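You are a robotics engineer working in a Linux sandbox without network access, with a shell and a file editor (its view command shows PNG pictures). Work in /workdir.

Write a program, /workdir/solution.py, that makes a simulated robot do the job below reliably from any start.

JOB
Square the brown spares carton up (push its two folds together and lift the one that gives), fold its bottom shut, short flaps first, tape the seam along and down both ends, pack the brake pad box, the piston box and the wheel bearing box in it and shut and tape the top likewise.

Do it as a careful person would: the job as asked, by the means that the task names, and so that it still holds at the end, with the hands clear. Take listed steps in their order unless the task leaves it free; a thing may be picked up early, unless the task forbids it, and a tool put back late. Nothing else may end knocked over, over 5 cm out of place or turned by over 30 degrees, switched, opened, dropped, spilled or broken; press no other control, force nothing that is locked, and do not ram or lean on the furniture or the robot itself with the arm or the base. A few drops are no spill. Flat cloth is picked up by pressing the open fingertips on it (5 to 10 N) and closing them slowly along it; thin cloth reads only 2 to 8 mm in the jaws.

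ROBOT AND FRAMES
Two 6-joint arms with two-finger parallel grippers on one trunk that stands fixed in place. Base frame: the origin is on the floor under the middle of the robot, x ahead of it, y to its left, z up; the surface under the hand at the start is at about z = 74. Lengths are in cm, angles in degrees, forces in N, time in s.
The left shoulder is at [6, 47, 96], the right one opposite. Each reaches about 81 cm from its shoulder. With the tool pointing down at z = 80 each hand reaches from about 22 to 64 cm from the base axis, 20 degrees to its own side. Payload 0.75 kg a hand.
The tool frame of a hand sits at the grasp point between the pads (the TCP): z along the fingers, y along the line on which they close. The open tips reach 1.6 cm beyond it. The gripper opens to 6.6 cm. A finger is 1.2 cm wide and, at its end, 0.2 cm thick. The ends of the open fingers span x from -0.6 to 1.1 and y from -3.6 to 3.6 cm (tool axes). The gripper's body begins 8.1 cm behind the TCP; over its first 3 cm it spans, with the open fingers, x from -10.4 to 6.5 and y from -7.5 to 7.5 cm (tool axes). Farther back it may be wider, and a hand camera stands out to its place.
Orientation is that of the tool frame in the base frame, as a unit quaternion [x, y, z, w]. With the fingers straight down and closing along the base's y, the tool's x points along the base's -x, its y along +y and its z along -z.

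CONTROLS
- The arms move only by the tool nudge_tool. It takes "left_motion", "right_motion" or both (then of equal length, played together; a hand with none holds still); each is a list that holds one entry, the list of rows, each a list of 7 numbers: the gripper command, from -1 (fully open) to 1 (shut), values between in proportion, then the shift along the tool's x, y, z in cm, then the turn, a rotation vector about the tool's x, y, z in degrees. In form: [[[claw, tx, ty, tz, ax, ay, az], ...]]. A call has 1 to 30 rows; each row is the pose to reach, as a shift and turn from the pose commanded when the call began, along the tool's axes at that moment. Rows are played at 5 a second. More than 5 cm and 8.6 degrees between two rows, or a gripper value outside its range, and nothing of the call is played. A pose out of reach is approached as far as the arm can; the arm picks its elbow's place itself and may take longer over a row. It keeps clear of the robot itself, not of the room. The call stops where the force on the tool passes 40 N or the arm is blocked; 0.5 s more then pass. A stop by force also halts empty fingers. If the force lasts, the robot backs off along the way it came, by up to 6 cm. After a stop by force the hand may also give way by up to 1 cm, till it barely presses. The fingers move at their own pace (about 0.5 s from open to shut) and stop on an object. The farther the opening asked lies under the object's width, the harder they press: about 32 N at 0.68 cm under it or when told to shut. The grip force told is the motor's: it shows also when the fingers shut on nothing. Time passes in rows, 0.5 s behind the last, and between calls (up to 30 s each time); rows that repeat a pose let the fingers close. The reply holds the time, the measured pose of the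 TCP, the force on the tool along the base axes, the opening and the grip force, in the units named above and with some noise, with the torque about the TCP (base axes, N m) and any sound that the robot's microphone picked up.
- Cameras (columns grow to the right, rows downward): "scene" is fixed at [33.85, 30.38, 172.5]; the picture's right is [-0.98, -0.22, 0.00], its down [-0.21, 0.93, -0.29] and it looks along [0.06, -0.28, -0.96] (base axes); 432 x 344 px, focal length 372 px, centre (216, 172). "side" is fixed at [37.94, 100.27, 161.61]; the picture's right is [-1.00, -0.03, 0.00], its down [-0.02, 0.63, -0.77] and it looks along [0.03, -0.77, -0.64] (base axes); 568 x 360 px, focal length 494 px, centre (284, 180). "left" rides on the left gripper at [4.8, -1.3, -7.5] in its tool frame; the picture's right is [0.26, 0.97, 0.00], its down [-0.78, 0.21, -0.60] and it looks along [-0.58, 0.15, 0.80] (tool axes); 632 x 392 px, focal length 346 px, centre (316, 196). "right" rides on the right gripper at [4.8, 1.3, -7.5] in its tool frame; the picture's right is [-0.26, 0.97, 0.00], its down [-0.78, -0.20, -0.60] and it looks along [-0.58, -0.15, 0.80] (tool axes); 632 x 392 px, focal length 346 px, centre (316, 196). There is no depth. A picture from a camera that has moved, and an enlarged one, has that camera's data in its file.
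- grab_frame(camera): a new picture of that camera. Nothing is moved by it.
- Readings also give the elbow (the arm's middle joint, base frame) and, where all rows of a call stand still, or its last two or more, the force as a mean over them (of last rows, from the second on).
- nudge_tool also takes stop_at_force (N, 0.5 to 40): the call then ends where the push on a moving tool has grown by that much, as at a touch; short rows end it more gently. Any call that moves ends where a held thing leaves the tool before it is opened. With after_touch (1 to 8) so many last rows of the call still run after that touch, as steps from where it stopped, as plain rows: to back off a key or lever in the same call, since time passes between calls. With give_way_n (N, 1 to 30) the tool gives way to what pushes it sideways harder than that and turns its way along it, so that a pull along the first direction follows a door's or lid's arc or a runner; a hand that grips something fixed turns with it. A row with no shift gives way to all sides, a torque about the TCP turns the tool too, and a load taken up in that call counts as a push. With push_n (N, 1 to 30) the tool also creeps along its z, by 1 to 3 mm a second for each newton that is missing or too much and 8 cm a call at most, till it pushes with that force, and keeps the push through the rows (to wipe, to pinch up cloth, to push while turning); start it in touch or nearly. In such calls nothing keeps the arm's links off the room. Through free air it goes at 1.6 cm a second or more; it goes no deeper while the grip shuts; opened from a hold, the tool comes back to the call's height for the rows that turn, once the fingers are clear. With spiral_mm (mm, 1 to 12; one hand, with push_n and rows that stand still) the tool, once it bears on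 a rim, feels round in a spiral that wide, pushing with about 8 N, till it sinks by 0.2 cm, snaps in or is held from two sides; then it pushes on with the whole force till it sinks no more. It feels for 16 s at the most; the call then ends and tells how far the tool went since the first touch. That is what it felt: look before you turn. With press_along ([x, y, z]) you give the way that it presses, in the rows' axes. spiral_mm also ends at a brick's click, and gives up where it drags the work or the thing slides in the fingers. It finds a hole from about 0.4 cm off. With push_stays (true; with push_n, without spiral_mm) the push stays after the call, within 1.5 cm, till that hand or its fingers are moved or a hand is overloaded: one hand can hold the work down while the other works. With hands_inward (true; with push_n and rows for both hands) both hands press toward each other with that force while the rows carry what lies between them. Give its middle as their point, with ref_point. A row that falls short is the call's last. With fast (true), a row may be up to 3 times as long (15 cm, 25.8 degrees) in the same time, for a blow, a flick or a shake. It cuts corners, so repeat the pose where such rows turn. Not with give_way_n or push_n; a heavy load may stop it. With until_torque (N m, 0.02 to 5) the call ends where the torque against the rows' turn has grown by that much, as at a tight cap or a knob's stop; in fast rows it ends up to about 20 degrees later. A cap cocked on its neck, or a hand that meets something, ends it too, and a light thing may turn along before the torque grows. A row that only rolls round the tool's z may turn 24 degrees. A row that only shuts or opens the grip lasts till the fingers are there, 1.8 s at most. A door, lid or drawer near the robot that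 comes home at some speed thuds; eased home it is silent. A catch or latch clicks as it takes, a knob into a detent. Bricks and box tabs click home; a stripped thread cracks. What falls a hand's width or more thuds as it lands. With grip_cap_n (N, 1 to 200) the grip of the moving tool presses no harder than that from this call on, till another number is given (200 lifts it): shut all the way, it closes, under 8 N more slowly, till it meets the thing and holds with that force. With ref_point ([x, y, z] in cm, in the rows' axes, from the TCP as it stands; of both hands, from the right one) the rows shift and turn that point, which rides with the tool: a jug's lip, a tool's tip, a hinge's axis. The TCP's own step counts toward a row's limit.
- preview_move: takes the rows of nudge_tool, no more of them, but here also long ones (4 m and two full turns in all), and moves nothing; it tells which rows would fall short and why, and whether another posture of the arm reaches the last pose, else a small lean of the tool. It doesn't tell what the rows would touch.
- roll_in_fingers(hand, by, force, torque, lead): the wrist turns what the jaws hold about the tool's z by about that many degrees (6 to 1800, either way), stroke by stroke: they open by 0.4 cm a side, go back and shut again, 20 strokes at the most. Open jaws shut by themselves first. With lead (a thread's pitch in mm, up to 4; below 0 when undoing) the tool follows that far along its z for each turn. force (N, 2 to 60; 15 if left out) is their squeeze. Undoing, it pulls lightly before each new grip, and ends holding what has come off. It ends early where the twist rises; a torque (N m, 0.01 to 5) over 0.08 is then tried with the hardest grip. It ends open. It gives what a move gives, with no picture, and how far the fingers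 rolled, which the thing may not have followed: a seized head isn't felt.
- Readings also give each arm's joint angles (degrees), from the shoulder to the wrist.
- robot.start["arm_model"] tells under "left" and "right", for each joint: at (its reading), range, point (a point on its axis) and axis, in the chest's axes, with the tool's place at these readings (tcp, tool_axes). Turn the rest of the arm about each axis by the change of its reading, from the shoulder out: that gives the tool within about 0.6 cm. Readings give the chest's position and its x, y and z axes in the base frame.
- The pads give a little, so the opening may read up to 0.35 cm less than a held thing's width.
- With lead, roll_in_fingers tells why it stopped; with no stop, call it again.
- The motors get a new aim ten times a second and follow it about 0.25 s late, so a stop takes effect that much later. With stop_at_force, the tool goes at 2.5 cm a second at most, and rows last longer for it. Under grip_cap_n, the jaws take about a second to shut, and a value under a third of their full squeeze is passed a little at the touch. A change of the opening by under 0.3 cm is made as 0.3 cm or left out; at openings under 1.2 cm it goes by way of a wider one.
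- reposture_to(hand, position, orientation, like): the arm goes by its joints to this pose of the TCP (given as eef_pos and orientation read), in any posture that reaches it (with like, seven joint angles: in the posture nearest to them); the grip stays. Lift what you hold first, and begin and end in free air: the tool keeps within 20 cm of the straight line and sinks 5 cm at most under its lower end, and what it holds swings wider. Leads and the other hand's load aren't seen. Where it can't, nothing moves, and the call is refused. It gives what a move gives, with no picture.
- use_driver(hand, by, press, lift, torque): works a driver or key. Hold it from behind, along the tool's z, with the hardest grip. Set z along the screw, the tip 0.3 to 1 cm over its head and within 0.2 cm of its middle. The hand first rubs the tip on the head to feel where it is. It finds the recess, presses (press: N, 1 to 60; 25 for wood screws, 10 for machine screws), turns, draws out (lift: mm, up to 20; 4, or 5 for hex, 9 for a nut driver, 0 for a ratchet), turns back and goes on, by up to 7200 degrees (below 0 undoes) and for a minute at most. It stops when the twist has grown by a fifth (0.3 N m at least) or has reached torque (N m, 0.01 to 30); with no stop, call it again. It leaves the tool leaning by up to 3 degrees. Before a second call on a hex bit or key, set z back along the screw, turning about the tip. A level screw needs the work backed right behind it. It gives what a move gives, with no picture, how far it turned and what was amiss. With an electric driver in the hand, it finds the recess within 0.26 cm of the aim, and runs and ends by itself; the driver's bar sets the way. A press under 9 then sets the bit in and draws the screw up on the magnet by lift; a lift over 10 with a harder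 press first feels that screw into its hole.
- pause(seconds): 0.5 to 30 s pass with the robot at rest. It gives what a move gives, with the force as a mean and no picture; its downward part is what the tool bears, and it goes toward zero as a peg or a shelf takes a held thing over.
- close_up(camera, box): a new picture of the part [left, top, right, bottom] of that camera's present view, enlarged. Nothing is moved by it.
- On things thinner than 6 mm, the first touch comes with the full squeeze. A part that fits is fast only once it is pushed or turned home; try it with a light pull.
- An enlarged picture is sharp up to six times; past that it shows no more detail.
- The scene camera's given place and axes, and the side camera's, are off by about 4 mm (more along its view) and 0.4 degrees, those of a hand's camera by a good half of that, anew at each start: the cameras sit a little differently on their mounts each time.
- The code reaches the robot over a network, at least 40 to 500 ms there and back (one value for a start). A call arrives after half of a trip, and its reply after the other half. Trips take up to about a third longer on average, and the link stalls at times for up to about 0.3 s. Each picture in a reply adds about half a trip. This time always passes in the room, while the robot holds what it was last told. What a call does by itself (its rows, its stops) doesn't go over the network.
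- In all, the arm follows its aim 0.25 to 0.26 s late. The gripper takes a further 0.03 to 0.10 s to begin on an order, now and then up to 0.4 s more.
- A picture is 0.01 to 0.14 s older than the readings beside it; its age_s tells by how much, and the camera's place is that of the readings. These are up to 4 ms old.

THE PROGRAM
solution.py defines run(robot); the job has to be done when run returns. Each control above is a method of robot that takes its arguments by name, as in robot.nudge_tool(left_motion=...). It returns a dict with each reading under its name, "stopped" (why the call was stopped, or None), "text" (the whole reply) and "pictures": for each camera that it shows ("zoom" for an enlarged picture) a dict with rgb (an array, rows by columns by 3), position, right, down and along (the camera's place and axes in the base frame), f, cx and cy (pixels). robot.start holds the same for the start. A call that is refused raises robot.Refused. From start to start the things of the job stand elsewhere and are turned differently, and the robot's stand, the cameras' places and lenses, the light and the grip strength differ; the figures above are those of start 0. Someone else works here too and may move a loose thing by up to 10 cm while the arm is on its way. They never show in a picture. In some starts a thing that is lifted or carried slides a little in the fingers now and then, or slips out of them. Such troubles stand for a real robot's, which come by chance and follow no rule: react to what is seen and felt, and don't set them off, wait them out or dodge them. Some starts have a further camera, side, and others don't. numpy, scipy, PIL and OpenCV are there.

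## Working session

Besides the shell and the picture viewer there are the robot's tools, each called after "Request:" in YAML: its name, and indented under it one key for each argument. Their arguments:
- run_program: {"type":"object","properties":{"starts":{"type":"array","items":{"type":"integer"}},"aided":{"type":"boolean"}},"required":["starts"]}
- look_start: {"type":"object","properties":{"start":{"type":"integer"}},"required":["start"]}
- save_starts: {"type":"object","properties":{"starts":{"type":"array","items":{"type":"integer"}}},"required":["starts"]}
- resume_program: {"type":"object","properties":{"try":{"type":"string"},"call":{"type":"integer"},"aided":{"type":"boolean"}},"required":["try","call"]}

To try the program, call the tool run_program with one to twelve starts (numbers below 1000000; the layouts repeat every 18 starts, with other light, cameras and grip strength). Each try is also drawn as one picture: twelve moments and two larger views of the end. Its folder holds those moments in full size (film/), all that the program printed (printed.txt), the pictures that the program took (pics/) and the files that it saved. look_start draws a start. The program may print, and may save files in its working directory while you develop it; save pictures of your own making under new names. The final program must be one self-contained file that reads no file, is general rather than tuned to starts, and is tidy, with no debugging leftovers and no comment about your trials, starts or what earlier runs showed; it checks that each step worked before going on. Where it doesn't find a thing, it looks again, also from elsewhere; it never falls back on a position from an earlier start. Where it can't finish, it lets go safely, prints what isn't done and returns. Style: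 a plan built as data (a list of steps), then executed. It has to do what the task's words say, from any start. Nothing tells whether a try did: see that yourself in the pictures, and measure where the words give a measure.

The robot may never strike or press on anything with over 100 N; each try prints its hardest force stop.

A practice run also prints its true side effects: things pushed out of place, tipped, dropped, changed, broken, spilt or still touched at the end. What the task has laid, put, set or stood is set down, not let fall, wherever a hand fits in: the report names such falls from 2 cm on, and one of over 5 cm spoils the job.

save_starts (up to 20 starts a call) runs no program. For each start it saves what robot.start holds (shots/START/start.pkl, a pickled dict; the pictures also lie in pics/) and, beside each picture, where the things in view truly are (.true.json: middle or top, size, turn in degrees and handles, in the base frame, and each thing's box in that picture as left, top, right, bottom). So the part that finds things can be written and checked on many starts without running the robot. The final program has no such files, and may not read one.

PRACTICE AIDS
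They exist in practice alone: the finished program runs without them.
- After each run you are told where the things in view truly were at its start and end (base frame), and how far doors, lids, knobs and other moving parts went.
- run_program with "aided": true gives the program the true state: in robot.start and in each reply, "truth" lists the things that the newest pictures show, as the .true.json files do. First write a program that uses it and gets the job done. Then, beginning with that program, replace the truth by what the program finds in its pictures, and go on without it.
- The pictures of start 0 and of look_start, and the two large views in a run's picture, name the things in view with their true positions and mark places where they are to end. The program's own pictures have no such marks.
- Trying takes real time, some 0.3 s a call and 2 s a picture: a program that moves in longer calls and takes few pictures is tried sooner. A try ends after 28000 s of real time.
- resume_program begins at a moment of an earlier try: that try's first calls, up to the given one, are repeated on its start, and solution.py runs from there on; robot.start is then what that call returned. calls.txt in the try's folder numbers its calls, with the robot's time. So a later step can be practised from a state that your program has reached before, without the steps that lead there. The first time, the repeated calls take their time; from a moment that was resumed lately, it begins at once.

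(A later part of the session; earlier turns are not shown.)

```bash
cd /workdir && cat src/e_fit.py src/f_look.py src/g_things.py
```

```text
# --------------------------------------------------------------------------- fitting shapes to pictures
# Hue, its tolerance, and the least strength of colour with which a pixel counts.
COLOURS = {'card': (3, 11, 0.07), 'tape': (1, 10, 0.2), 'red': (-26, 13, 0.06), 'yellow': (21, 8, 0.1), 'blue': (186, 22, 0.07)}
PLAY = cv2.getStructuringElement(cv2.MORPH_ELLIPSE, (35, 35))   # how far an outline may be off, in pixels


def cover(view, hulls):
    """The pixels that the convex hulls cover."""
    mask = np.zeros(view.rgb.shape[:2], np.uint8)
    for hull in hulls:
        points = np.clip(view.pixels(hull), -2000, 2000)
        cv2.fillConvexPoly(mask, cv2.convexHull(np.int32(np.round(16 * points))), 1, shift=4)
    return mask


def likeness(view, colours):
    """For each pixel from 1, has one of the colours, over 0, cannot tell, to -1, has not."""
    hue, strength, light = view.tints
    score = np.full(hue.shape, -1, np.float32)
    for colour in colours:
        middle, spread, least = COLOURS[colour]
        fits = np.abs(wrap(hue - middle)) < spread + 0.3 / (strength + 0.01)
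        level = np.maximum(least, 0.45 * cv2.dilate(np.float32(strength * fits * (light > 0.2)), np.ones((5, 5))))
        score = np.maximum(score, np.where(fits, np.clip((strength / level - 1) * 2.5, -1, 1), -1))
    return np.float32(score * np.clip((light - 0.1) / 0.1, 0, 1))


def filled(score):
    """The scores with each patch of colour filled out to its convex outline, over print and labels."""
    joined = cv2.morphologyEx(np.uint8(score > 0.5), cv2.MORPH_OPEN, np.ones((2, 2)))
    for outline in cv2.findContours(cv2.dilate(joined, np.ones((3, 3))), cv2.RETR_EXTERNAL, cv2.CHAIN_APPROX_SIMPLE)[0]:
        inside = cv2.fillConvexPoly(np.zeros_like(joined), cv2.convexHull(outline), 1)
        score[cv2.erode(inside, np.ones((5, 5))) > 0] = 1
    return score


def patches(score):
    """The middles of the largest patches of a colour."""
    _, _, stats, middles = cv2.connectedComponentsWithStats(np.uint8(score > 0.5))
    return [middles[k] for k in 1 + np.argsort(-stats[1:, cv2.CC_STAT_AREA])[:3] if stats[k, cv2.CC_STAT_AREA] > 200]


def merit(scores, masks):
    return sum(cv2.sumElems(cv2.copyTo(score, mask))[0] for score, mask in zip(scores, masks))


class Fit:
    """The values with which the masks of a shape, one for each picture of scores, cover its colour best."""

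    def __init__(self, scores, masks, guess, steps):
        self.scores, self.masks, self.values = scores, masks, vec(*guess)
        for size in (4, 1, 0.3):
            simplex = self.values + size * np.vstack([np.zeros(len(steps)), np.diag(steps)])
            self.values = minimize(lambda values: -self.merit(values), self.values, method='Nelder-Mead',
                                   options={'initial_simplex': simplex, 'xatol': 0.1 * size, 'fatol': 1e9, 'maxfev': 250}).x
        self.best = self.merit(self.values)

    def merit(self, values):
        return merit(self.scores, self.masks(*values))

    @cached_property
    def misfit(self):
        """The share of the pixels near the outline that speak against it."""
        wrong = told = 1.0
        for score, mask in zip(self.scores, self.masks(*self.values)):
            inside = cv2.morphologyEx(mask, cv2.MORPH_CLOSE, np.ones((5, 5)))
            near, far = (cv2.morphologyEx(inside, cv2.MORPH_GRADIENT, np.ones((n, n))) > 0 for n in (5, 17))
            agreed = (score * (2.0 * inside - 1))[far & ~near]
            wrong, told = wrong - agreed[agreed < 0].sum(), told + np.abs(agreed).sum()
        return wrong / told

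    def firmness(self, changes):
        """The least number of pixels that speak against changing any one value by that much."""
        return min(self.best - self.merit(self.values + way * change) for change in np.diag(changes) for way in (-1, 1))

# --------------------------------------------------------------------------- looking
LEVEL = 74.0                                # the table top
FINGER_HULLS = vec([(x, y, z) for z, xs, ys in ((1.8, (-0.1, 1.2), (-0.1, 0.4)), (-4.6, (-2.9, 2.6), (0.3, 2.3))) for x in xs for y in ys],
                   [(x, y, z) for z in (-4.4, -6.6) for x in (-2.9, 2.55) for y in (-0.2, 3)])
# Camera places, for the left hand, and turns about the line of sight from which the arms are calibrated.
SIGHTINGS = ([(26, 14, 112, 0), (36, 26, 104, 35), (36, 12, 122, -30)],
             [(20, 12, 97, 100), (42, 14, 110, -110), (24, 32, 120, 150), (28, 20, 104, -150)],
             [(30, 10, 104, -70), (22, 24, 108, 70), (40, 22, 118, 130), (28, 12, 120, -140)])


def board_through(points, dice):
    """The block round the leaning board on which most of the points lie."""
    points, best = points[(points[:, 2] > LEVEL + 2) & (np.linalg.norm(points - (60, 0, LEVEL), axis=1) < 70)], []
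    for a, b, c in points[dice.integers(len(points), size=(400, 3))]:
        normal = cross(b - a, c - a)
        if 0.2 < abs(normal[2]) / (np.linalg.norm(normal) + 1e-9) < 0.8:
            best = max(best, points[np.abs((points - a) @ unit(normal)) < 0.5], key=len)
    if len(best) < 40:
        raise Trouble('the leaflet was not seen')
    best = best[np.linalg.norm(best - np.median(best, axis=0), axis=1) < 25]
    axes = frame(np.linalg.svd(best - best.mean(0), full_matrices=False)[2][2], y=Z)
    low, high = (best @ axes).min(0), (best @ axes).max(0)
    return Block(axes @ (low + high) / 2, axes, (high - low) / 2 * (1, 1, 0) + (3, 3, 0.4))


class Looker(Mover):
    """Takes pictures with the hand cameras, and calibrates the arms by them."""

    def __init__(self, robot):
        super().__init__(robot)
        self.lens = {hand: View(arm, robot.start['pictures'][hand]).on_hand for hand, arm in self.arms.items()}
        self.blocks['unknown'] = [Block(vec(50, 0, 77), np.eye(3), vec(32, 90, 6))]
        self.blocks['leaflet'] = [Block(vec(78, 0, 88), turn(Y, 25), vec(16, 90, 20))]

    def snap(self, hand):
        """A picture, with masks for what the robot hides and for what lies behind the work."""
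        view = View(self.arms[hand], self.robot.grab_frame(camera=hand)['pictures'][hand])
        p, R = view.tool
        fingers = FINGER_HULLS + self.width(hand) / 2 * Y
        other = self.arms[OTHER[hand]]
        balls = [(middle, radius) for middle, radius in zip(*balls_of(other, other.joints, other.claw))
                 if (middle - view.place) @ view.axes[:, 2] > radius]
        view.hidden = cover(view, [p + hull * (1, side, 1) @ R.T for hull in fingers for side in (1, -1)]
                            + [middle + CORNERS * (radius, radius, 0) @ view.axes.T for middle, radius in balls])
        rows, columns = np.indices(view.hidden.shape)
        ground = view.on_level(np.c_[columns.ravel(), rows.ravel()], LEVEL).reshape(*rows.shape, 3)
        view.backdrop = cover(view, hulls_of(self.blocks['leaflet'])) | (np.abs(ground[..., :2] - (45, 0)) > (35, 85)).any(-1)
        return view

    def viewpoint(self, hand, place, target, spin=0):
        """The camera at that place, with the target in the part of the picture that the fingers leave free."""
        sight = unit(target - place)
        down = turn(sight, spin) @ (unit((target - self.arms[hand].shoulder) * (1, 1, 0)) + Z)
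        at, axes = self.lens[hand]
        return Way(place, frame(sight, y=down) @ (axes @ turn(X, 12)).T, OPEN, at=at)

    def views_from(self, hand, viewpoints):
        """A picture from the first of the viewpoints that the hand, if idle, can get to, as a list of one or none."""
        for way in [] if self.arms[hand].hold or self.arms[hand].force.any() else viewpoints:
            with suppress(NoRoom):
                goal = self.posture_for(hand, [way], room=10)
                if self.gauge(hand, claw=OPEN)(goal) > 2.5:
                    self.travel(hand, goal, OPEN)
                    self.glide(hand, goal)
                    return [self.snap(hand)]
        return []

    def views_over(self, hand, target, height=42, back=13, swing=0):
        """A picture from above the target, from the side of the hand's shoulder."""
        toward = about_z(swing) @ unit((self.arms[hand].shoulder - target) * (1, 1, 0))
        return self.views_from(hand, (self.viewpoint(hand, target + (back + more) * toward + (height - less) * Z, target, spin)
                                      for more, less in ((0, 0), (6, 2), (12, 4), (20, 6), (-6, 0), (28, 8))
                                      for spin in (0, 50, -50, 180)))

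    def calibrate(self):
        """Finds the errors of both arms' readings from many pictures of the leaflet, and where that stands."""
        for hand, arm in self.arms.items():
            for lift in (4, 8, 2):
                with suppress(self.robot.Refused):
                    self.swing(hand, arm.aim - vec(0, lift, 0, 0, 0, 0))
                    break
        target, views = vec(70, -10, 86), []
        for sightings in SIGHTINGS:
            for hand, side in SIDES.items():
                for x, y, z, spin in sightings:
                    views += self.views_from(hand, (self.viewpoint(hand, vec(x - out, (y + out) * side, z), target, spin + more)
                                                    for out in (0, 4, 8) for more in (0, 25, -25)))
            bundle = Bundle(views)
            commanded = [arm.aim - arm.offset for arm in self.arms.values()]
            miss = bundle.adjust(list(self.arms.values()))
            for arm, q in zip(self.arms.values(), commanded):
                arm.aim = q + arm.offset
            target = np.median(bundle.points, axis=0)
            useful = [view.arm.name for view, count in zip(views, np.bincount(bundle.view)) if count > 60]
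            if miss < 0.15 and min(map(useful.count, HANDS)) >= 6:
                self.blocks['leaflet'] = [board_through(bundle.points, self.dice)]
                return
        raise Trouble('the arms could not be calibrated')

# --------------------------------------------------------------------------- the things of the job
CARTON, GUN, BRAKE, PISTON, BEARING = 'carton', 'tape gun', 'brake pad box', 'piston box', 'wheel bearing box'
BOXES = {BRAKE: ('red', (9, 5, 3)), PISTON: ('blue', (7.5, 5.4, 5.2)), BEARING: ('yellow', (8, 4.6, 2.8))}
LYING, BOTTOM_UP, UPRIGHT = 'lying', 'bottom up', 'upright'
MIDDLES = {BOTTOM_UP: 12.55, UPRIGHT: 5.35}         # height of the middle of the standing carton's walls
FLAT, SQUARE = 2, 68                                # the angle between the walls: of the flat carton, and the least that will do
CREASED, PRESSED = 28, 51                           # to where a flap springs back, from creasing and from lying flat

# The gun lies on its side plate. Its axes run from the handle to the roller, to the side of the roll, and up.
GUN_MASS, GUN_MIDDLE, ROLLER = 0.4, vec(11, 1.5, 2.9), vec(23.75, -3.55, 2.9)
HANDLE = [CORNERS * (6.5, 1, 1.6) + (0.5, 0, 2.9), CORNERS * (0.75, 1, 0.85) + (6.25, 0, 1.15)]
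PLATE = vec(*[(u, v, w) for u, v in ((5.5, -1.3), (5.5, 4), (20, 4), (22, -2.7)) for w in (0, 0.3)])
ROLL = [vec(*[(u, v, w) for u, v in outline for w in (0.5, 5.3)]) for outline in
        ([(13 + 5 * cos(a), 2.95 + 5 * sin(a)) for a in range(0, 360, 15)], [(16.6, 6.4), (23, -4.2)])]

# The carton's stance, the angle between its walls, and the angles by which its upper flaps are folded in.
Form = namedtuple('Form', 'stance wall shorts front back', defaults=(90, 0, 0, 0))


class Thing:
    """Something of the job, as it was last seen. Its form is what may differ about its shape, a list of convex hulls."""
    directions = range(-180, 180, 20)

    def __init__(self, name, colours, form):
        self.name, self.colours, self.form, self.spot = name, colours, form, None
        self.fresh = False                  # whether it was left alone since it was seen

    @property
    def shape(self):
        return self.shape_of(self.form)


class Carton(Thing):
    directions = range(-160, -10, 20)

    @staticmethod
    @lru_cache(None)
    def shape_of(form):
        slant = 7.5 * vec(cos(form.wall), sin(form.wall), 0)
        folds = [-10.5 * X - slant, 10.5 * X - slant, 10.5 * X + slant, -10.5 * X + slant]
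        walls, flaps = [], []
        for k, (angle, half) in enumerate(((form.front, 5.05), (form.shorts, 4.7), (form.back, 5.05), (form.shorts, 4.7))):
            start, end = folds[k], folds[(k + 1) % 4]
            along = unit(end - start)
            out, foot = cross(along, Z), 5.35 if form.stance == UPRIGHT else half + 7.5
            walls.append(vec(*[fold + up * Z + face * out for fold in (start, end) for up in (-foot, half) for face in (0, 0.35)]))
            flap, normal = Z * cos(angle) - out * sin(angle), Z * sin(angle) + out * cos(angle)
            flaps.append(vec(*[edge + 0.17 * out + half * Z + reach * flap + face * normal
                               for edge in (start + 0.1 * along, end - 0.1 * along) for reach in (0, 7.5) for face in (-0.17, 0.17)]))
        if form.stance == LYING:
            return [hull[:, [0, 2, 1]] + (0.35 + slant[1]) * Z for hull in walls + flaps]
        return [hull + MIDDLES[form.stance] * Z for hull in [np.vstack(walls), *flaps]]

    @staticmethod
    def variants(form):
        if form.stance == LYING:
            return [form._replace(wall=wall) for wall in (FLAT, 12, 22, 32, 44, 56, 68, 80, 90)]
        changes = [dict.fromkeys(flaps, angle) for flaps in (['front'], ['back'], ['front', 'back']) for angle in (0, CREASED, PRESSED)]
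        changes += [{'shorts': angle} for angle in (0, PRESSED, 85)]
        changes += [{'wall': wall} for wall in (45, 60, 72, 82, 90, 100) if form.stance == BOTTOM_UP and not form.shorts]
        return [form._replace(**change) for change in changes]


class Gun(Thing):
    balls = vec(*[(u, 0, 2.9, 1.9) for u in (-4.5, -1.5, 1.5, 4.5)], (8, 0, 1.4, 2.6), (17, -1, 1.4, 2.6), (20, -2, 1.4, 2.2),
                *[(13 + 2.6 * cos(a), 2.95 + 2.6 * sin(a), 2.9, 3.2) for a in range(0, 360, 60)],
                *[(23, -3, w, 1.7) for w in (1.3, 2.9, 4.5)])

    def shape_of(self, form):
        return HANDLE + ROLL

    def variants(self, form):
        return []


class Box(Thing):
    """Its form is its length, width and height as it stands: on its bottom, its side or its end."""
    directions = range(0, 180, 30)

    @property
    def balls(self):
        length, width, height = self.form
        return vec(*[(u * length, 0, height / 2, math.hypot(width, height) / 2) for u in (-0.3, 0, 0.3)])

    def shape_of(self, form):
        return [(CORNERS + Z) * form / 2]

    def variants(self, form):
        length, width, height = BOXES[self.name][1]
        return [(length, width, height), (width, height, length)] + [(length, height, width)] * (width - height > 0.5)


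class Hold(namedtuple('Hold', 'thing origin axes')):
    """How a thing sits in the fingers: its own origin and axes in the tool's."""

    def points(self, own):
        return self.origin + own @ self.axes.T

    def moved(self, x, z, swing):
        return Hold(self.thing, vec(x, 0, z) + about_y(swing) @ self.origin, about_y(swing) @ self.axes)

    @property
    def pivot(self):
        """The angle by which the thing hangs from the fingers."""
        return heading((-self.axes[0, 0], self.axes[2, 0]))

    @cached_property
    def balls(self):
        return np.c_[self.points(self.thing.balls[:, :3]), self.thing.balls[:, 3]]


def blocks_round(spot, hulls):
    return [Block(spot.at(*(hull.max(0) + hull.min(0)) / 2), spot.axes, np.ptp(hull, axis=0) / 2) for hull in hulls]
```

```bash
cd /workdir && cat src/h_find.py src/y_plan.py src/z_run.py dev/dev6.py dev/mk.sh dev/sum.py
```

```text
# --------------------------------------------------------------------------- finding things
# Places on the table to look at, in two rounds.
SURVEY = ([('right', 44, -52), ('left', 42, -2), ('left', 50, 16), ('left', 42, 34), ('right', 42, -16)],
          [('right', 56, -32), ('right', 34, -64), ('left', 32, 14), ('left', 56, 36), ('right', 54, 0)])
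CLEARLY = 700                               # pixels by which another form has to fit better
GRID = np.stack([*np.mgrid[10:80, -70:75], np.full((70, 145), LEVEL)], axis=-1)


class Watcher(Looker):
    """Finds the things of the job by fitting their shapes to pictures of the hand cameras."""

    def __init__(self, robot):
        super().__init__(robot)
        self.carton, self.gun = Carton(CARTON, ['card'], Form(LYING, FLAT)), Gun(GUN, ['red', 'tape'], LYING)
        boxes = [Box(name, [colour], size) for name, (colour, size) in BOXES.items()]
        self.things = {thing.name: thing for thing in (self.carton, self.gun, *boxes)}
        self.bare = np.zeros(GRID.shape[:2], bool)

    def put(self, thing, spot, form=None):
        thing.spot, thing.form = spot, form or thing.form
        self.blocks[thing.name] = blocks_round(spot, thing.shape)

    def scores(self, thing, views, expected=(), colours=None):
        """How each pixel speaks for the thing. What may hide it does not speak against it, and what may
        share its colour speaks for it only where it is expected."""
        others = [hull for name in self.things if name != thing.name for hull in hulls_of(self.blocks.get(name, []), 0.3)]
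        scores = []
        for view in views:
            score, beside = likeness(view, colours or thing.colours), cover(view, others)
            score[(score < 0) & (view.hidden | beside > 0) | (view.hidden > 0) & (view.tints[2] < 0.28)] = 0
            score[(score > 0) & (view.backdrop | beside > cv2.dilate(cover(view, expected), PLAY))] = 0
            scores.append(filled(score) if thing.name in BOXES else score)
        return scores

    def match(self, thing, views):
        """Fits a thing where it was, and then wherever its colour shows. Tells whether it was found."""
        scores = self.scores(thing, views)

        def masks(form, x, y, direction):
            return [cover(view, spot_at(x, y, direction, LEVEL).holds(thing.shape_of(form))) for view in views]

        def guesses():
            if thing.spot:
                yield *thing.spot.middle[:2], heading(thing.spot.along)
            middle = LEVEL + np.vstack(thing.shape)[:, 2].mean()
            yield from sorted(((*view.on_level(patch[None], middle)[0, :2], direction) for view, score in zip(views, scores)
                               for patch in patches(score) for direction in thing.directions),
                              key=lambda guess: -merit(scores, masks(thing.form, *guess)))[:4]

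        for guess in guesses():
            form, best, fits = None, thing.form, {thing.form: Fit(scores, partial(masks, thing.form), guess, (1, 1, 4))}
            while best != form:
                form, values = best, fits[best].values
                others = sorted(set(thing.variants(form)) - set(fits), key=lambda other: -merit(scores, masks(other, *values)))
                fits.update({other: Fit(scores, partial(masks, other), values, (0.5, 0.5, 2)) for other in others[:3]})
                best = max(fits, key=lambda other: fits[other].best + CLEARLY * (other == form))
            if self.convinces(thing, form, fits):
                self.put(thing, spot_at(*fits[form].values, LEVEL), form)
                thing.fresh = True
                return True
        return False

    def convinces(self, thing, form, fits):
        return fits[form].misfit < 0.12 and fits[form].firmness((0.6, 0.6, 4)) > 10

    def survey(self, things=None):
        """Looks the table over till the things are found."""
        missing, views = list(things or self.things.values()), []
        for places in SURVEY:
            for hand, x, y in places:
                views += self.views_over(hand, vec(x, y, LEVEL))
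            missing = [thing for thing in missing if not self.match(thing, views)]
            self.map_table(views)
            if not missing:
                self.blocks.pop('unknown', None)
                return views
        raise Trouble(f'the {missing[0].name} was not found')

    def locate(self, thing, more=()):
        """Looks at a thing from above, and elsewhere if it is not there. Returns the views."""
        hands = HANDS if thing is self.carton else ['left' if thing.spot.middle[1] > 0 else 'right']
        for swing, height in ((0, 40), (-35, 46)):
            target = thing.spot.at(*np.vstack(thing.shape).mean(0))
            views = [view for hand in hands for view in self.views_over(hand, target, height, 15, swing * SIDES[hand])]
            if views and self.match(thing, [*views, *more]):
                return [*views, *more]
        return self.survey([thing])

    def rule_out(self, views, **angles):
        """Tells whether the views speak against these angles of the carton's flaps."""
        carton, scores = self.carton, self.scores(self.carton, views)
        seen, other = (merit(scores, [cover(view, carton.spot.holds(carton.shape_of(form))) for view in views])
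                       for form in (carton.form, carton.form._replace(**angles)))
        return seen - other > 120

    def see(self, thing):
        if not thing.fresh:
            self.locate(thing)

    def confirm(self, thing, *hands):
        """Checks, from where the hands stand, that a thing has not been moved."""
        views = [self.snap(hand) for hand in hands]
        scores = self.scores(thing, views, thing.spot.holds(thing.shape))

        def counts(form):
            wrong = seen = 0
            for view, score in zip(views, scores):
                inside = cover(view, thing.spot.holds(thing.shape_of(form)))
                wrong += (score[cv2.erode(inside, PLAY) > 0] < -0.5).sum() + (score[cv2.dilate(inside, PLAY) == 0] > 0.5).sum()
                seen += (np.abs(score[inside > 0]) > 0.5).sum()
            return wrong, seen

        thing.fresh = False
        self.judge(thing, *min(map(counts, [thing.form, *thing.variants(thing.form)])))

    def judge(self, thing, wrong, seen):
        if wrong > 0.05 * seen + 100:
            raise Trouble(f'the {thing.name} is not where it was seen')

    def see_hold(self, hand):
        """Finds how the held thing sits now: it may have slid and swung between the pads."""
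        arm, view = self.arms[hand], self.snap(hand)
        hold, (p, R) = arm.hold, view.tool
        if self.width(hand) < 1:
            raise Trouble(f'the {hold.thing.name} has slipped from the fingers')

        def placed(hulls, x=0, z=0, swing=0, give=0):
            return [p + hold.moved(x, z, swing).points(hull) @ (R @ turn(X, give)).T for hull in hulls]

        def whole(*values):
            return [cover(view, placed(hold.thing.shape, *values))]

        def handle_and_roll(*values):
            plate, handle, roll = (cover(view, placed(hulls, *values)) for hulls in ([PLATE], HANDLE, ROLL))
            return [np.uint8(handle > plate), np.uint8(roll > plate | handle)]

        if hold.thing is self.gun:
            red = np.minimum(likeness(view, ['red']), np.clip((view.tints[2] - 0.2) * 20, -1, 1))
            red[len(red) * 2 // 3:] = 0     # the butt of the handle lies in the hand's shadow
            scores, masks = [red, *self.scores(self.gun, [view], placed(ROLL), ['tape'])], handle_and_roll
        else:
            scores, masks = self.scores(hold.thing, [view], placed(hold.thing.shape)), whole
        fit = max((Fit(scores, masks, (0, 0, swing, 0), (0.3, 0.3, 3, 1)) for swing in (0, -9, 9)), key=lambda fit: fit.best)
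        self.last_fit = fit
        if fit.misfit > 0.2:
            raise Trouble(f'the {hold.thing.name} could not be made out in the fingers')
        arm.hold = hold.moved(*fit.values[:3])
        return fit.values[:3]

    def map_table(self, views):
        """Notes where the table top shows, or has a thing of the job on it."""
        for view in views:
            _, strength, light = view.tints
            plain = (strength < 0.06) & (light > 0.8) & (view.hidden == 0) & (view.backdrop == 0)
            plain = np.uint8(plain) | cover(view, [hull for name in self.things for hull in hulls_of(self.blocks.get(name, []), 1)])
            self.bare |= cv2.remap(plain, np.float32(view.pixels(GRID)), None, cv2.INTER_NEAREST) > 0

    def table_round(self, points):
        """How far the table is known to reach beyond all of these points."""
        patch = cv2.connectedComponents(cv2.morphologyEx(np.uint8(self.bare), cv2.MORPH_CLOSE, np.ones((3, 3))))[1]
        table = np.pad(np.uint8(patch == np.bincount(patch[patch > 0]).argmax()), 1)
        cells = np.clip(np.rint(points - GRID[0, 0])[:, :2].astype(int) + 1, 0, np.array(table.shape) - 1)
        return cv2.distanceTransform(table, cv2.DIST_L2, 5)[tuple(cells.T)].min()

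# --------------------------------------------------------------------------- the plan
Step = namedtuple('Step', 'words action')
PLAN = [Step('calibrate the arms', Job.calibrate),
        Step('find the things', Job.survey),
        Step('square the carton up', Job.square),
        Step('stand it bottom up', Job.stand_up),
        Step('fold its bottom shut', Job.fold),
        Step('tape its bottom', Job.tape),
        Step('turn it over', Job.turn_over),
        *[Step(f'pack the {name}', partial(Job.pack, name=name)) for name in BOXES],
        Step('fold its top shut', Job.fold),
        Step('tape its top', Job.tape),
        Step('take the hands away', Job.withdraw)]
TRIES = 4


def carry_out(job, step):
    """Tells whether the step worked; after a trouble the hands let go safely and try anew."""
    for _ in range(TRIES):
        try:
            step.action(job)
            return True
        except (Trouble, job.robot.Refused) as trouble:
            print(f'Trouble at "{step.words}": {trouble}')
            with suppress(Trouble, job.robot.Refused):
                job.recover()
    return False


def run(robot):
    job = Job(robot)
    for number, step in enumerate(PLAN):
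        if not carry_out(job, step):
            with suppress(Trouble, robot.Refused):
                job.withdraw()
            print('Not done:', '; '.join(step.words for step in PLAN[number:]))
            return
    print('The job is done.')
# ---------------------------------------------------------------- dev helpers
import pickle, os, sys, time, traceback
from PIL import Image
np.set_printoptions(precision=2, suppress=True, linewidth=160)
_LOG = open('log.txt', 'w'); _print = print
def print(*a): _LOG.write(' '.join(str(x) for x in a) + '\n'); _LOG.flush()
def fm(v, n=1): return '(' + ' '.join(f'{x:.{n}f}' for x in np.ravel(v)).replace('-0 ', '0 ') + ')'
FROM = None; MARKS = True; UNTIL = 99; KEEP = True
class Dev(Job):
    def __init__(s, robot):
        s.truth = {}; s.hist = {}; s.mem = {}; s.nview = 0; s.tag = ''; s.vlog = []; s.stepno = 0
        if FROM: robot.start['pictures'] = pickle.load(open('/workdir/shots/0/start.pkl', 'rb'))['pictures']
        super().__init__(robot)
        if FROM:
            hist = pickle.load(open(f'/workdir/runs/{FROM}/state.pkl', 'rb')); t = robot.start['clock']
            k = min(hist, key=lambda x: abs(x - t)); tr = s.truth; fresh = s.things; s.__dict__.update(pickle.loads(hist[k])); s.truth.update(tr)
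            for n, th in s.things.items():
                th.__class__ = type(fresh[n]); th.colours = fresh[n].colours
                if n == CARTON and isinstance(th.form.wall, str): th.form = Form(th.form.stance, 90, *{'open': (0, 0, 0), 'front in': (85, 28, 0), 'folded': (85, 28, 28), 'pressed': (85, 51, 51), 'shut': (85, 90, 90)}[th.form.wall])
            s.hist = {a: v for a, v in hist.items() if a <= k}; print('resumed', t, k); s.take(robot.start)
    def note(s, r):
        for t in r.get('truth', []) or []: s.truth[t['name'].replace('brown spares carton', 'C').replace('red tape', 'tape')] = dict(t, seen=getattr(s,'reply',r)['clock'])
        ex = [f'{k}={r[k]}' for k in r if 'cx and cy' not in k and not k.startswith(('stops so', 'left_', 'right_', 'chest', 'left joints', 'right joints')) and k not in ('stopped', 'text', 'clock', 'truth', 'pictures', 'arm_model', 'taken')]
        if r.get('stopped'): ex.append('STOPPED ' + str(r['stopped']))
        if ex: print('   >>', r.get('clock'), ex)
    def take(s, r):
        s.note(r); return super().take(r)
    def save(s):
        s.hist[s.reply['clock']] = pickle.dumps({k: v for k, v in s.__dict__.items() if k not in ('robot', 'reply', 'hist', 'vlog', 'last_fit')})
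    def dump(s):
        pickle.dump(s.hist, open('state.pkl', 'wb'))
        for d in s.vlog:
            for k in ('tints', 'features'): d['view'].__dict__.pop(k, 0)
        if KEEP: pickle.dump((s.arms, s.vlog, s.bare), open('views.pkl', 'wb'))
    def snap(s, hand):
        robot = s.robot
        class Tap:
            def grab_frame(_, **k): r = robot.grab_frame(**k); s.note(r); return r
        s.robot = Tap()
        try: v = super().snap(hand)
        finally: s.robot = robot
        f = sys._getframe(1); names = []
        while f and len(names) < 6: names.append(f.f_code.co_name); f = f.f_back
        s.tag = next((n for n in names if n in ('calibrate', 'survey', 'locate', 'confirm', 'see_hold', 'end_views')), '')
        s.nview += 1; s.vlog.append(dict(n=s.nview, tag=s.tag, t=s.reply['clock'], view=v, truth=dict(s.truth), blocks=dict(s.blocks), hold=s.arms[hand].hold, things={n: (t.spot, t.form) for n, t in s.things.items()}))
        if s.tag != 'calibrate': Image.fromarray(v.rgb).save(f'v{s.nview:03d}{s.tag[:4]}{hand[0]}.jpg', quality=85)
        return v
    def pic(s, cam, name=None, box=None):
        r = s.robot.grab_frame(camera=cam) if box is None else s.robot.close_up(camera=cam, box=[int(b) for b in box]); s.note(r)
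        p = r['pictures'][cam if box is None else 'zoom']
        if name: Image.fromarray(p['rgb']).save(name + '.png')
        return p
    def zoom(s, cam, Xp, half, name=None):
        p = s.mem.get(cam)
        if p is None: p = s.mem[cam] = {k: (v.shape if k == 'rgb' else v) for k, v in s.pic(cam).items()}
        d = np.asarray(Xp) - p['position']; z = d @ p['along']; u = p['cx'] + p['f'] * (d @ p['right']) / z; v = p['cy'] + p['f'] * (d @ p['down']) / z
        H, W = p['rgb'][:2]; r = half * p['f'] / z; rw = r * W / H
        try: return s.pic(cam, name, [max(0, u - rw), max(0, v - r), min(W, u + rw), min(H, v + r)])
        except s.robot.Refused: return s.pic(cam, name)
    def true_pose(s, name):
        T = s.truth
        if name == CARTON:
            if 'C' in T and 'C back wall' in T: return (vec(*T['C']['centre']) + T['C back wall']['centre']) / 2, T['C']['yaw']
        elif name in T: return vec(*(T[name]['handles'][0] if name == GUN else T[name]['centre'])), T[name]['yaw']
    def flaps(s):
        T = s.truth; o = 'W' + fm([T['C ' + k]['now'] for k in ('left wall', 'right wall') if 'C ' + k in T][:1], 0)
        for e in ('bottom', 'top'): o += ' ' + e[0] + fm([T.get(f'C {k} {e} flap', {'now': np.nan})['now'] for k in ('left', 'right', 'front', 'back')], 0)
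        return o if 'C' in T else ''
    def convinces(s, thing, form, fits):
        ok = super().convinces(thing, form, fits); f = fits[form]; tp = s.true_pose(thing.name)
        e = '' if tp is None else 'err' + fm([*(f.values[:2] - tp[0][:2]), wrap(f.values[2] - tp[1], 180)], 2)
        rest = sorted((g.best - f.best, k) for k, g in fits.items() if k != form)[-1:]
        print(f"  [{s.reply['clock']:.0f}] v{s.nview} {'ok ' if ok else 'NO '}{thing.name[:6]} {fm(form[1:], 0) if thing.name == CARTON else '' if form == thing.form else form} {fm(f.values)} {e} mis {f.misfit:.3f} firm {f.firmness((.6, .6, 4)):.0f}",
              *[f'next {fm(k[1:], 0)} {d:.0f} {s.flaps()}' for d, k in rest if thing.name == CARTON])
        return ok
    def judge(s, thing, wrong, seen):
        tp = s.true_pose(thing.name); e = '' if tp is None else 'err' + fm([*(thing.spot.middle - tp[0])[:2], wrap(heading(thing.spot.along) - tp[1], 180)], 2)
        print(f"  [{s.reply['clock']:.0f}] v{s.nview} confirm {thing.name[:6]} {wrong}/{seen} {e}"); super().judge(thing, wrong, seen)
    def see_hold(s, hand):
        try: return super().see_hold(hand)
        finally:
            a = s.arms[hand]; f = s.__dict__.get('last_fit'); p, R = a.pose; n = a.hold.thing.name; o = ''
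            if n in s.truth:
                t = s.truth[n]; own = vec(0, 0, 2.9) if n == GUN else vec(0, 0, a.hold.thing.form[2] / 2); tp = s.true_pose(n)[0]
                o = 'err' + fm(a.hold.points(own) - R.T @ (tp - p))
                if n == GUN: d = R.T @ (vec(*t['centre']) - tp); o += f' piv {a.hold.pivot:.1f} true {heading((-d[0], d[2])):.1f}'
            if f: print(f"  [{s.reply['clock']:.0f}] v{s.nview} hold {n[:6]} {fm(f.values)} mis {f.misfit:.3f} w {s.width(hand)} {o}")
    def locate(s, thing, more=()):
        v = super().locate(thing, more)
        if not any(a.hold or a.force.any() for a in s.arms.values()): s.save()
        return v
    def rule_out(s, views, **angles):
        c = s.carton; sc = s.scores(c, views)
        a, b = (merit(sc, [cover(v, c.spot.holds(c.shape_of(f))) for v in views]) for f in (c.form, c.form._replace(**angles)))
        print('  rule out', angles, round(a - b)); return super().rule_out(views, **angles)
    def shut_flaps(s): super().shut_flaps(); s.pic('scene'); s.state('shut', 'l')
    def tape_shows(s):
        r = super().tape_shows(); print('  tape', r, fm([min(s.last_shares[a:b]) for a, b in ((0, 11), (11, 16), (16, 27), (27, 32))], 2)); return r
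    def state(s, tag='', hands=''):
        o = f'  [{s.reply["clock"]:.1f}] {tag} '; tp = s.true_pose(CARTON)
        if tp: o += f"C{fm(tp[0])} y{tp[1]:.0f} " + s.flaps()
        for h in hands:
            h = {'l': 'left', 'r': 'right'}[h]; a = s.arms[h]; p, R = a.pose_of(a.aim); m = a.point(a.at)
            o += f" |{h[0]} e{fm(m - p - R @ a.at)} F{fm(s.reply.get(h + '_mean force', s.reply[h + '_contact_force']), 0)}"
        print(o.replace('-0)', '0)'))
    def mark(s, tag):
        a = s.arms['right']; r = a.point(a.at); o = ''
        if MARKS:
            s.n = getattr(s, 'n', 0) + 1; s.zoom('scene', r if a.hold else s.carton.spot.at(up=6), 16 if a.hold else 20, f'm{s.n:02d}{tag}')
            if GUN in s.truth and a.hold:
                t = s.truth[GUN]; H = vec(*t['handles'][0]); d = unit(t['centre'] - H); w = unit(cross(d, a.pose[1][:, 1])); u = turn(w, -10.25) @ d
                c, y = s.true_pose(CARTON); b = spot_at(*c[:2], -90 + wrap(y + 90, 180), c[2] + 5.25)
                o = 'roller' + fm((H + 23.75 * u - 3.55 * cross(w, u) - b.middle) @ b.axes) + ' slant %.0f' % math.degrees(math.atan2(-u @ b.along, -u[2]))
        s.state(tag + ' ' + o, 'lr')
def main(b):
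    while b.stepno < min(len(PLAN), UNTIL):
        step = PLAN[b.stepno]; b.save(); print(f"== {b.stepno} [{b.reply['clock']:.1f}] {step.words}")
        if not carry_out(b, step): print('GAVE UP'); break
        b.stepno += 1
    b.save(); _print('reached step', b.stepno, 'of', len(PLAN))
def run(robot):
    import types; m = types.ModuleType(__name__); m.__dict__.update(globals()); sys.modules[__name__] = m
    b = Dev(robot); t = time.time()
    try: main(b)
    except Trouble as e: print('TROUBLE', e, traceback.format_exc()[-500:])
    except Exception as e: print('CRASH', traceback.format_exc()[-1500:])
    print('real', round(time.time() - t), 'clock', b.reply['clock']); b.dump()
#!/bin/bash
# mk.sh [python lines...] : dev build
cd /workdir; cat src/[a-y]_*.py dev/dev6.py > solution.py; for a in "$@"; do if [ -f "$a" ]; then cat "$a"; else echo "$a"; fi >> solution.py; done; python3 -m py_compile solution.py && echo ok
import sys,glob,re,os
runs=sorted(glob.glob('/workdir/runs/*'),key=lambda r:int(os.path.basename(r).split('_')[0]))
sel=[r for r in runs if any(os.path.basename(r).startswith(a) for a in sys.argv[1:])] if len(sys.argv[1])>2 else runs[-int(sys.argv[1]):]
for r in sel:
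    if not os.path.exists(r+'/log.txt'): print(os.path.basename(r),open(r+'/printed.txt').read()[-600:]); continue
    L=open(r+'/log.txt').read().split('\n'); o=[]; step=''; across=[]; mis=0; conf=0
    for i,l in enumerate(L):
        if l.startswith('=='): step=l.split(']')[0][3:]+']'
        if l.startswith('Trouble'): o.append(f'   {step} {l.split(": ",1)[1][:70]} <- {L[i-1].strip()[:95]}')
        if l.startswith(('GAVE','CRASH','TROUBLE')): o.append('   '+(l if l[0]=='G' else '\n'.join(L[i:])[-500:]))
        if 'STOPPED' in l or re.search('thud|crack|heard=[^rs]',l): o.append(l[:120])
        m=re.search(r'(stick|top|over) roller\((\S+) (\S+) (\S+)\)',l)
        if m: across.append(m[3])
        m=re.search(r' ok .* mis (\S+)',l)
        if m: mis=max(mis,float(m[1]))
        m=re.search(r'confirm .{6} (\d+)/(\d+)',l)
        if m and not L[i+1].startswith('Trouble'): conf=max(conf,int(m[1])/(0.05*int(m[2])+100))
    print(os.path.basename(r),step,L[-2],'| across',' '.join(across),f'| mis {mis} conf {conf:.2f}'); 
    if o: print('\n'.join(o))
```

```bash
cd /workdir && for r in runs/10[3-6]_*; do echo $r; grep -v '^  \[.*v[0-9]' $r/log.txt | cut -c1-170 | head -12; done; python3 dev/sum.py 102
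```

```text
runs/103_start3
resumed 331.5 331.5
== 4 [331.5] fold its bottom shut
  [348.5] a0 0.7 C(40.1 -0.2 86.6) y-87 W(85) b(0 0 0 0) t(0 0 0 0) |l e(0.0 -0.2 0.0) F(-5 3 1) |r e(-0.1 -0.2 -0.1) F(-4 -2 0)
  [350.1] a0 0.3 C(40.0 -0.4 86.6) y-85 W(85) b(1 1 0 0) t(0 0 0 0) |l e(0.0 -0.0 0.1) F(-5 3 0) |r e(-0.0 -0.3 -0.2) F(-3 -3 -1)
  [351.7] a0 0 C(40.0 -0.3 86.6) y-84 W(85) b(2 3 0 0) t(0 0 0 0) |l e(0.1 0.1 0.0) F(-4 4 0) |r e(0.1 -0.3 -0.1) F(-3 -3 1)
  [353.2] a4 0 C(40.0 -0.3 86.6) y-84 W(85) b(5 4 0 0) t(0 0 0 0) |l e(0.3 0.2 0.2) F(-3 5 1) |r e(0.2 -0.5 -0.2) F(-4 -5 0)
  [354.8] a8 0 C(41.5 -0.2 86.6) y-73 W(74) b(6 5 0 0) t(0 0 0 0) |l e(0.4 0.4 0.2) F(-4 4 1) |r e(0.4 -0.5 -0.1) F(-3 -4 0)
  [356.4] a12 0 C(41.0 -0.3 86.6) y-65 W(67) b(5 5 0 0) t(0 0 0 0) |l e(0.2 0.1 0.0) F(-3 3 1) |r e(0.2 -0.4 -0.1) F(-4 -4 0)
  [357.7] a12 0 C(41.0 -0.3 86.6) y-64 W(66) b(5 4 0 0) t(0 0 0 0) |l e(0.2 0.1 0.0) F(-3 4 1) |r e(0.3 -0.3 -0.1) F(-3 -3 0)
  [359.1] a12 0 C(41.0 -0.3 86.6) y-64 W(66) b(5 4 0 0) t(0 0 0 0) |l e(0.2 0.1 0.1) F(-3 4 0) |r e(0.3 -0.3 -0.1) F(-3 -4 1)
  [360.5] a16 0 C(40.2 -0.3 86.6) y-59 W(62) b(5 3 0 0) t(0 0 0 0) |l e(0.2 0.1 0.0) F(-3 4 1) |r e(0.3 -0.4 -0.1) F(-3 -3 1)
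CRASH Traceback (most recent call last):
runs/104_start3
resumed 331.5 331.5
== 4 [331.5] fold its bottom shut
VAR 55 0.5
  [350.0]  a2 C(40.0 -0.3 86.6) y-84 W(85) b(2 2 0 0) t(0 0 0 0) |l e(0.2 0.0 0.2) F(-4 3 0) |r e(0.1 -0.3 0.1) F(-4 -4 0)
  [351.7]  a2 sh0.7 C(40.0 -0.3 86.6) y-84 W(85) b(3 2 0 0) t(0 0 0 0) |l e(0.0 -0.0 0.2) F(-5 1 0) |r e(-0.1 -0.2 -0.1) F(4 1 -1)
  [353.4]  a2 sh1.4 C(40.0 -0.3 86.6) y-84 W(85) b(3 2 0 0) t(0 0 0 0) |l e(0.1 -0.0 0.2) F(-4 2 0) |r e(0.1 -0.2 0.0) F(5 2 -2)
  [355.1]  a2 sh0.7 C(40.0 -0.3 86.6) y-84 W(85) b(2 2 0 0) t(0 0 0 0) |l e(0.2 0.0 -0.0) F(5 -2 0) |r e(-0.1 -0.2 0.1) F(-4 -2 0)
  [356.7]  a8 C(40.0 -0.3 86.6) y-84 W(84) b(5 5 0 0) t(0 0 0 0) |l e(0.3 0.4 0.1) F(-3 4 1) |r e(0.2 -0.5 0.0) F(-3 -4 1)
  [358.3]  a16 C(39.4 -0.3 86.6) y-63 W(64) b(5 4 0 0) t(0 0 0 0) |l e(0.3 0.2 0.2) F(-4 4 1) |r e(0.1 -0.3 0.2) F(-2 -4 0)
  [360.0]  a30 C(37.4 -0.6 86.6) y-47 W(54) b(2 2 0 0) t(0 0 0 0) |l e(0.0 -0.1 0.2) F(-3 5 0) |r e(0.2 -0.4 0.0) F(-4 -3 0)
CRASH Traceback (most recent call last):
  File "solution.py", line 1829, in run
runs/105_start3
resumed 331.5 331.5
== 4 [331.5] fold its bottom shut
VAR 86 0.5
  [352.5]  a2 C(40.6 -0.2 86.6) y-88 W(86) b(2 2 0 0) t(0 0 0 0) |l e(0.2 0.1 0.1) F(-4 3 1) |r e(0.2 -0.2 0.1) F(-4 -3 1)
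  [354.2]  a2 sh0.7 C(40.6 -0.2 86.6) y-90 W(87) b(2 2 0 0) t(0 0 0 0) |l e(0.1 0.1 0.0) F(-4 2 1) |r e(0.2 -0.2 0.1) F(5 1 -3)
  [355.9]  a2 sh1.4 C(40.6 -0.2 86.6) y-93 W(89) b(2 2 0 0) t(0 0 0 0) |l e(0.2 0.2 0.1) F(-4 3 2) |r e(0.3 -0.2 0.0) F(4 0 -2)
  [357.6]  a2 sh0.7 C(40.6 -0.1 86.6) y-90 W(88) b(2 2 0 0) t(0 0 0 0) |l e(0.3 0.1 0.1) F(5 -2 -3) |r e(0.1 -0.0 0.1) F(-3 -1 1)
  [359.1]  a8 C(40.8 -0.3 86.6) y-89 W(90) b(4 5 0 0) t(0 0 0 0) |l e(0.3 0.3 0.1) F(-5 3 2) |r e(0.4 -0.3 0.1) F(-2 -4 2)
  [360.5]  a16 C(41.1 -0.2 86.6) y-89 W(90) b(11 10 0 0) t(0 0 0 2) |l e(0.7 0.6 0.2) F(-4 7 2) |r e(0.6 -0.6 0.2) F(-3 -6 2)
  [362.3]  a30 C(41.3 -0.2 86.6) y-89 W(90) b(25 24 0 0) t(0 0 0 3) |l e(0.8 0.8 0.3) F(-4 8 4) |r e(0.8 -0.7 0.3) F(-4 -7 5)
CRASH Traceback (most recent call last):
  File "solution.py", line 1829, in run
runs/106_start3
resumed 331.5 331.5
== 4 [331.5] fold its bottom shut
VAR 55 3
  [349.4]  a0 C(40.0 -0.3 86.6) y-86 W(85) b(0 0 0 0) t(0 0 0 0) |l e(0.1 -0.1 0.2) F(-4 2 0) |r e(-0.2 -0.1 0.1) F(-4 -2 0)
  [351.0]  a50 C(34.5 0.4 86.6) y-27 W(46) b(4 2 -2 0) t(0 0 0 0) |l e(-0.5 -0.2 -0.3) F(-4 2 1) |r e(-0.1 -0.0 -0.0) F(-4 -2 3)
CRASH Traceback (most recent call last):
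  File "solution.py", line 1829, in run
    try: main(b)
         ~~~~^^^
  File "solution.py", line 1823, in main
    if not carry_out(b, step): print('GAVE UP'); break
           ~~~~~~~~~^^^^^^^^^
102_start3 4 [331.5] real 498 clock 423.8 | across  | mis 0.041 conf 0.14
   4 [331.5] the flaps have not stayed folded <- rule out {'shorts': 0} 0
   4 [331.5] the left arm has no room at [22.  0. 87.] <- [416] v44 ok carton (82 0 0 0) (34.1 -8.4 -36.4) err(0.47 0.12 -0.43) mis 0.024 firm 1180 next 
   4 [331.5] the left arm has no room at [23.  0. 87.] <- [422] v46 ok carton (82 0 0 0) (34.1 -8.5 -36.5) err(0.49 0.09 -0.54) mis 0.022 firm 1129 next 
   GAVE UP
102_start9 2 [111.5] real 366 clock 285.4 | across  | mis 0.033 conf 0.01
   2 [111.5] there is no way to set the piston box aside <- [189] v25 ok brake   (30.0 18.3 -90.2) err(-0.17 -0.08 -0.20) mis 0.004 firm 140
   2 [111.5] there is no way to set the piston box aside <- [232] v28 ok piston  (57.4 0.1 80.2) err(0.05 0.25 -2.81) mis 0.002 firm 65
   2 [111.5] there is no way to set the piston box aside <- [262] v31 ok piston  (57.1 -0.1 81.5) err(-0.21 -0.01 -1.48) mis 0.001 firm 69
   GAVE UP
102_start4 4 [307.7] real 433 clock 362.2 | across  | mis 0.08 conf 0.07
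   4 [307.7] the flaps have not stayed folded <- rule out {'shorts': 0} 0
   4 [307.7] the left arm has no room at [29.  5. 87.] <- [355] v42 ok carton (72 0 0 0) (40.8 -3.4 -36.0) err(-0.26 -0.38 -0.01) mis 0.075 firm 815 next
   4 [307.7] the left arm has no room at [29.  5. 87.] <- [360] v44 ok carton (72 0 0 0) (40.8 -3.3 -35.8) err(-0.28 -0.35 0.20) mis 0.077 firm 842 next 
   GAVE UP
102_start7 12 [1852.7] real 2778 clock 1861.5 | across -1.0 -0.3 0.4 -1.1 -1.3 -1.7 -1.2 0.0 | mis 0.027 conf 0.37
   >> 171.1 ['stopped in row 4 (left hand)=the held thing left the tool; the commanded pose is now the measured one', 'S
   2 [122.7] a move ended early: stopped in row 4 (left hand): the held thing left  <- >> 171.1 ['stopped in row 4 (left hand)=the held thing left the tool; the commanded pose is now
   2 [122.7] the left arm has no room at [44.  9. 78.] <- [248] v31 ok carton (2 0 0 0) (42.5 -10.7 -94.1) err(0.30 -0.00 0.87) mis 0.003 firm 786 next (
   >> 1044.3 ['stopped in row 14 (left hand)=the force on the tool passed its limit at 44 N (the readings are from after
   9 [1005.2] a move ended early: stopped in row 14 (left hand): the force on the to <- >> 1044.3 ['stopped in row 14 (left hand)=the force on the tool passed its limit at 44 N (the r
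   11 [1332.0] the tape has torn <- [1477.3] edge roller(-10.6 -1.1 0.9) slant 26 C(40.9 -15.9 79.2) y-99 W(90) b(90 90 90 90) t(90
   11 [1332.0] the tape has torn <- [1621.0] edge roller(-10.7 -1.6 0.7) slant 26 C(41.1 -16.1 79.2) y-99 W(90) b(90 90 90 90) t(90
102_start5 5 [530.5] real 780 clock 648.8 | across  | mis 0.037 conf 0.72
   5 [530.5] the right arm cannot reach [44. -4. 87.] <- [648.8] wall roller(-13.5 -1.1 -5.3) slant 15 C(41.5 -16.4 86.6) y-100 W(90) b(90 90 90 90) t(0
   5 [530.5] the carton was not found <- [649] v63 NO carton (90 85 90 90) (41.8 -16.1 -99.7) err(0.24 0.34 0.29) mis 1.000 firm 0 next 
   5 [530.5] the carton was not found <- [649] v63 NO carton (90 85 90 90) (41.8 -16.1 -99.7) err(0.24 0.34 0.29) mis 1.000 firm 0 next 
   GAVE UP
102_start8 4 [520.9] real 945 clock 825.0 | across  | mis 0.104 conf 0.14
   2 [106.1] the carton could not be brought to its place <- [276] v38 confirm carton 302/91622 err(-0.32 0.12 -0.19)
   2 [106.1] the carton could not be brought to its place <- [364] v50 confirm carton 252/92066 err(-0.40 0.18 0.20)
   4 [520.9] the carton was not found <- [638] v82 NO carton (90 51 0 28) (46.1 -5.9 -94.4) err(-0.91 0.47 -0.37) mis 0.409 firm 1183 ne
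   4 [520.9] the carton was not found <- [725] v96 NO carton (90 51 0 51) (46.2 -6.0 -95.0) err(-0.88 0.38 -0.96) mis 0.422 firm 951 nex
   4 [520.9] the carton was not found <- [812] v110 NO carton (90 51 0 28) (46.2 -5.8 -93.9) err(-0.89 0.56 0.14) mis 0.411 firm 1179 ne
   GAVE UP
102_start2 2 [137.4] real 434 clock 385.6 | across  | mis 0.063 conf 0.20
   >> 276.0 ['stopped in row 19 (right hand)=the force on the tool passed its limit at 40 N (the readings are from after
   2 [137.4] a move ended early: stopped in row 19 (right hand): the force on the t <- >> 276.0 ['stopped in row 19 (right hand)=the force on the tool passed its limit at 40 N (the r
   2 [137.4] the carton is not where it was seen <- [346] v42 confirm carton 4586/87303 err(0.94 0.21 1.81)
   2 [137.4] the carton is not where it was seen <- [384] v46 confirm carton 4521/88256 err(0.99 0.19 2.05)
   GAVE UP
102_start6 4 [351.4] real 484 clock 405.2 | across  | mis 0.031 conf 0.06
   4 [351.4] the flaps have not stayed folded <- rule out {'shorts': 0} 0
   4 [351.4] the left arm has no room at [28.  7. 87.] <- [398] v45 ok carton (60 0 0 0) (40.7 0.8 -23.6) err(-0.10 0.21 0.37) mis 0.016 firm 1186 next (
   4 [351.4] the left arm has no room at [28.  6. 87.] <- [403] v47 ok carton (60 0 0 0) (40.8 0.7 -23.6) err(-0.05 0.14 0.35) mis 0.015 firm 1155 next (
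   GAVE UP
```

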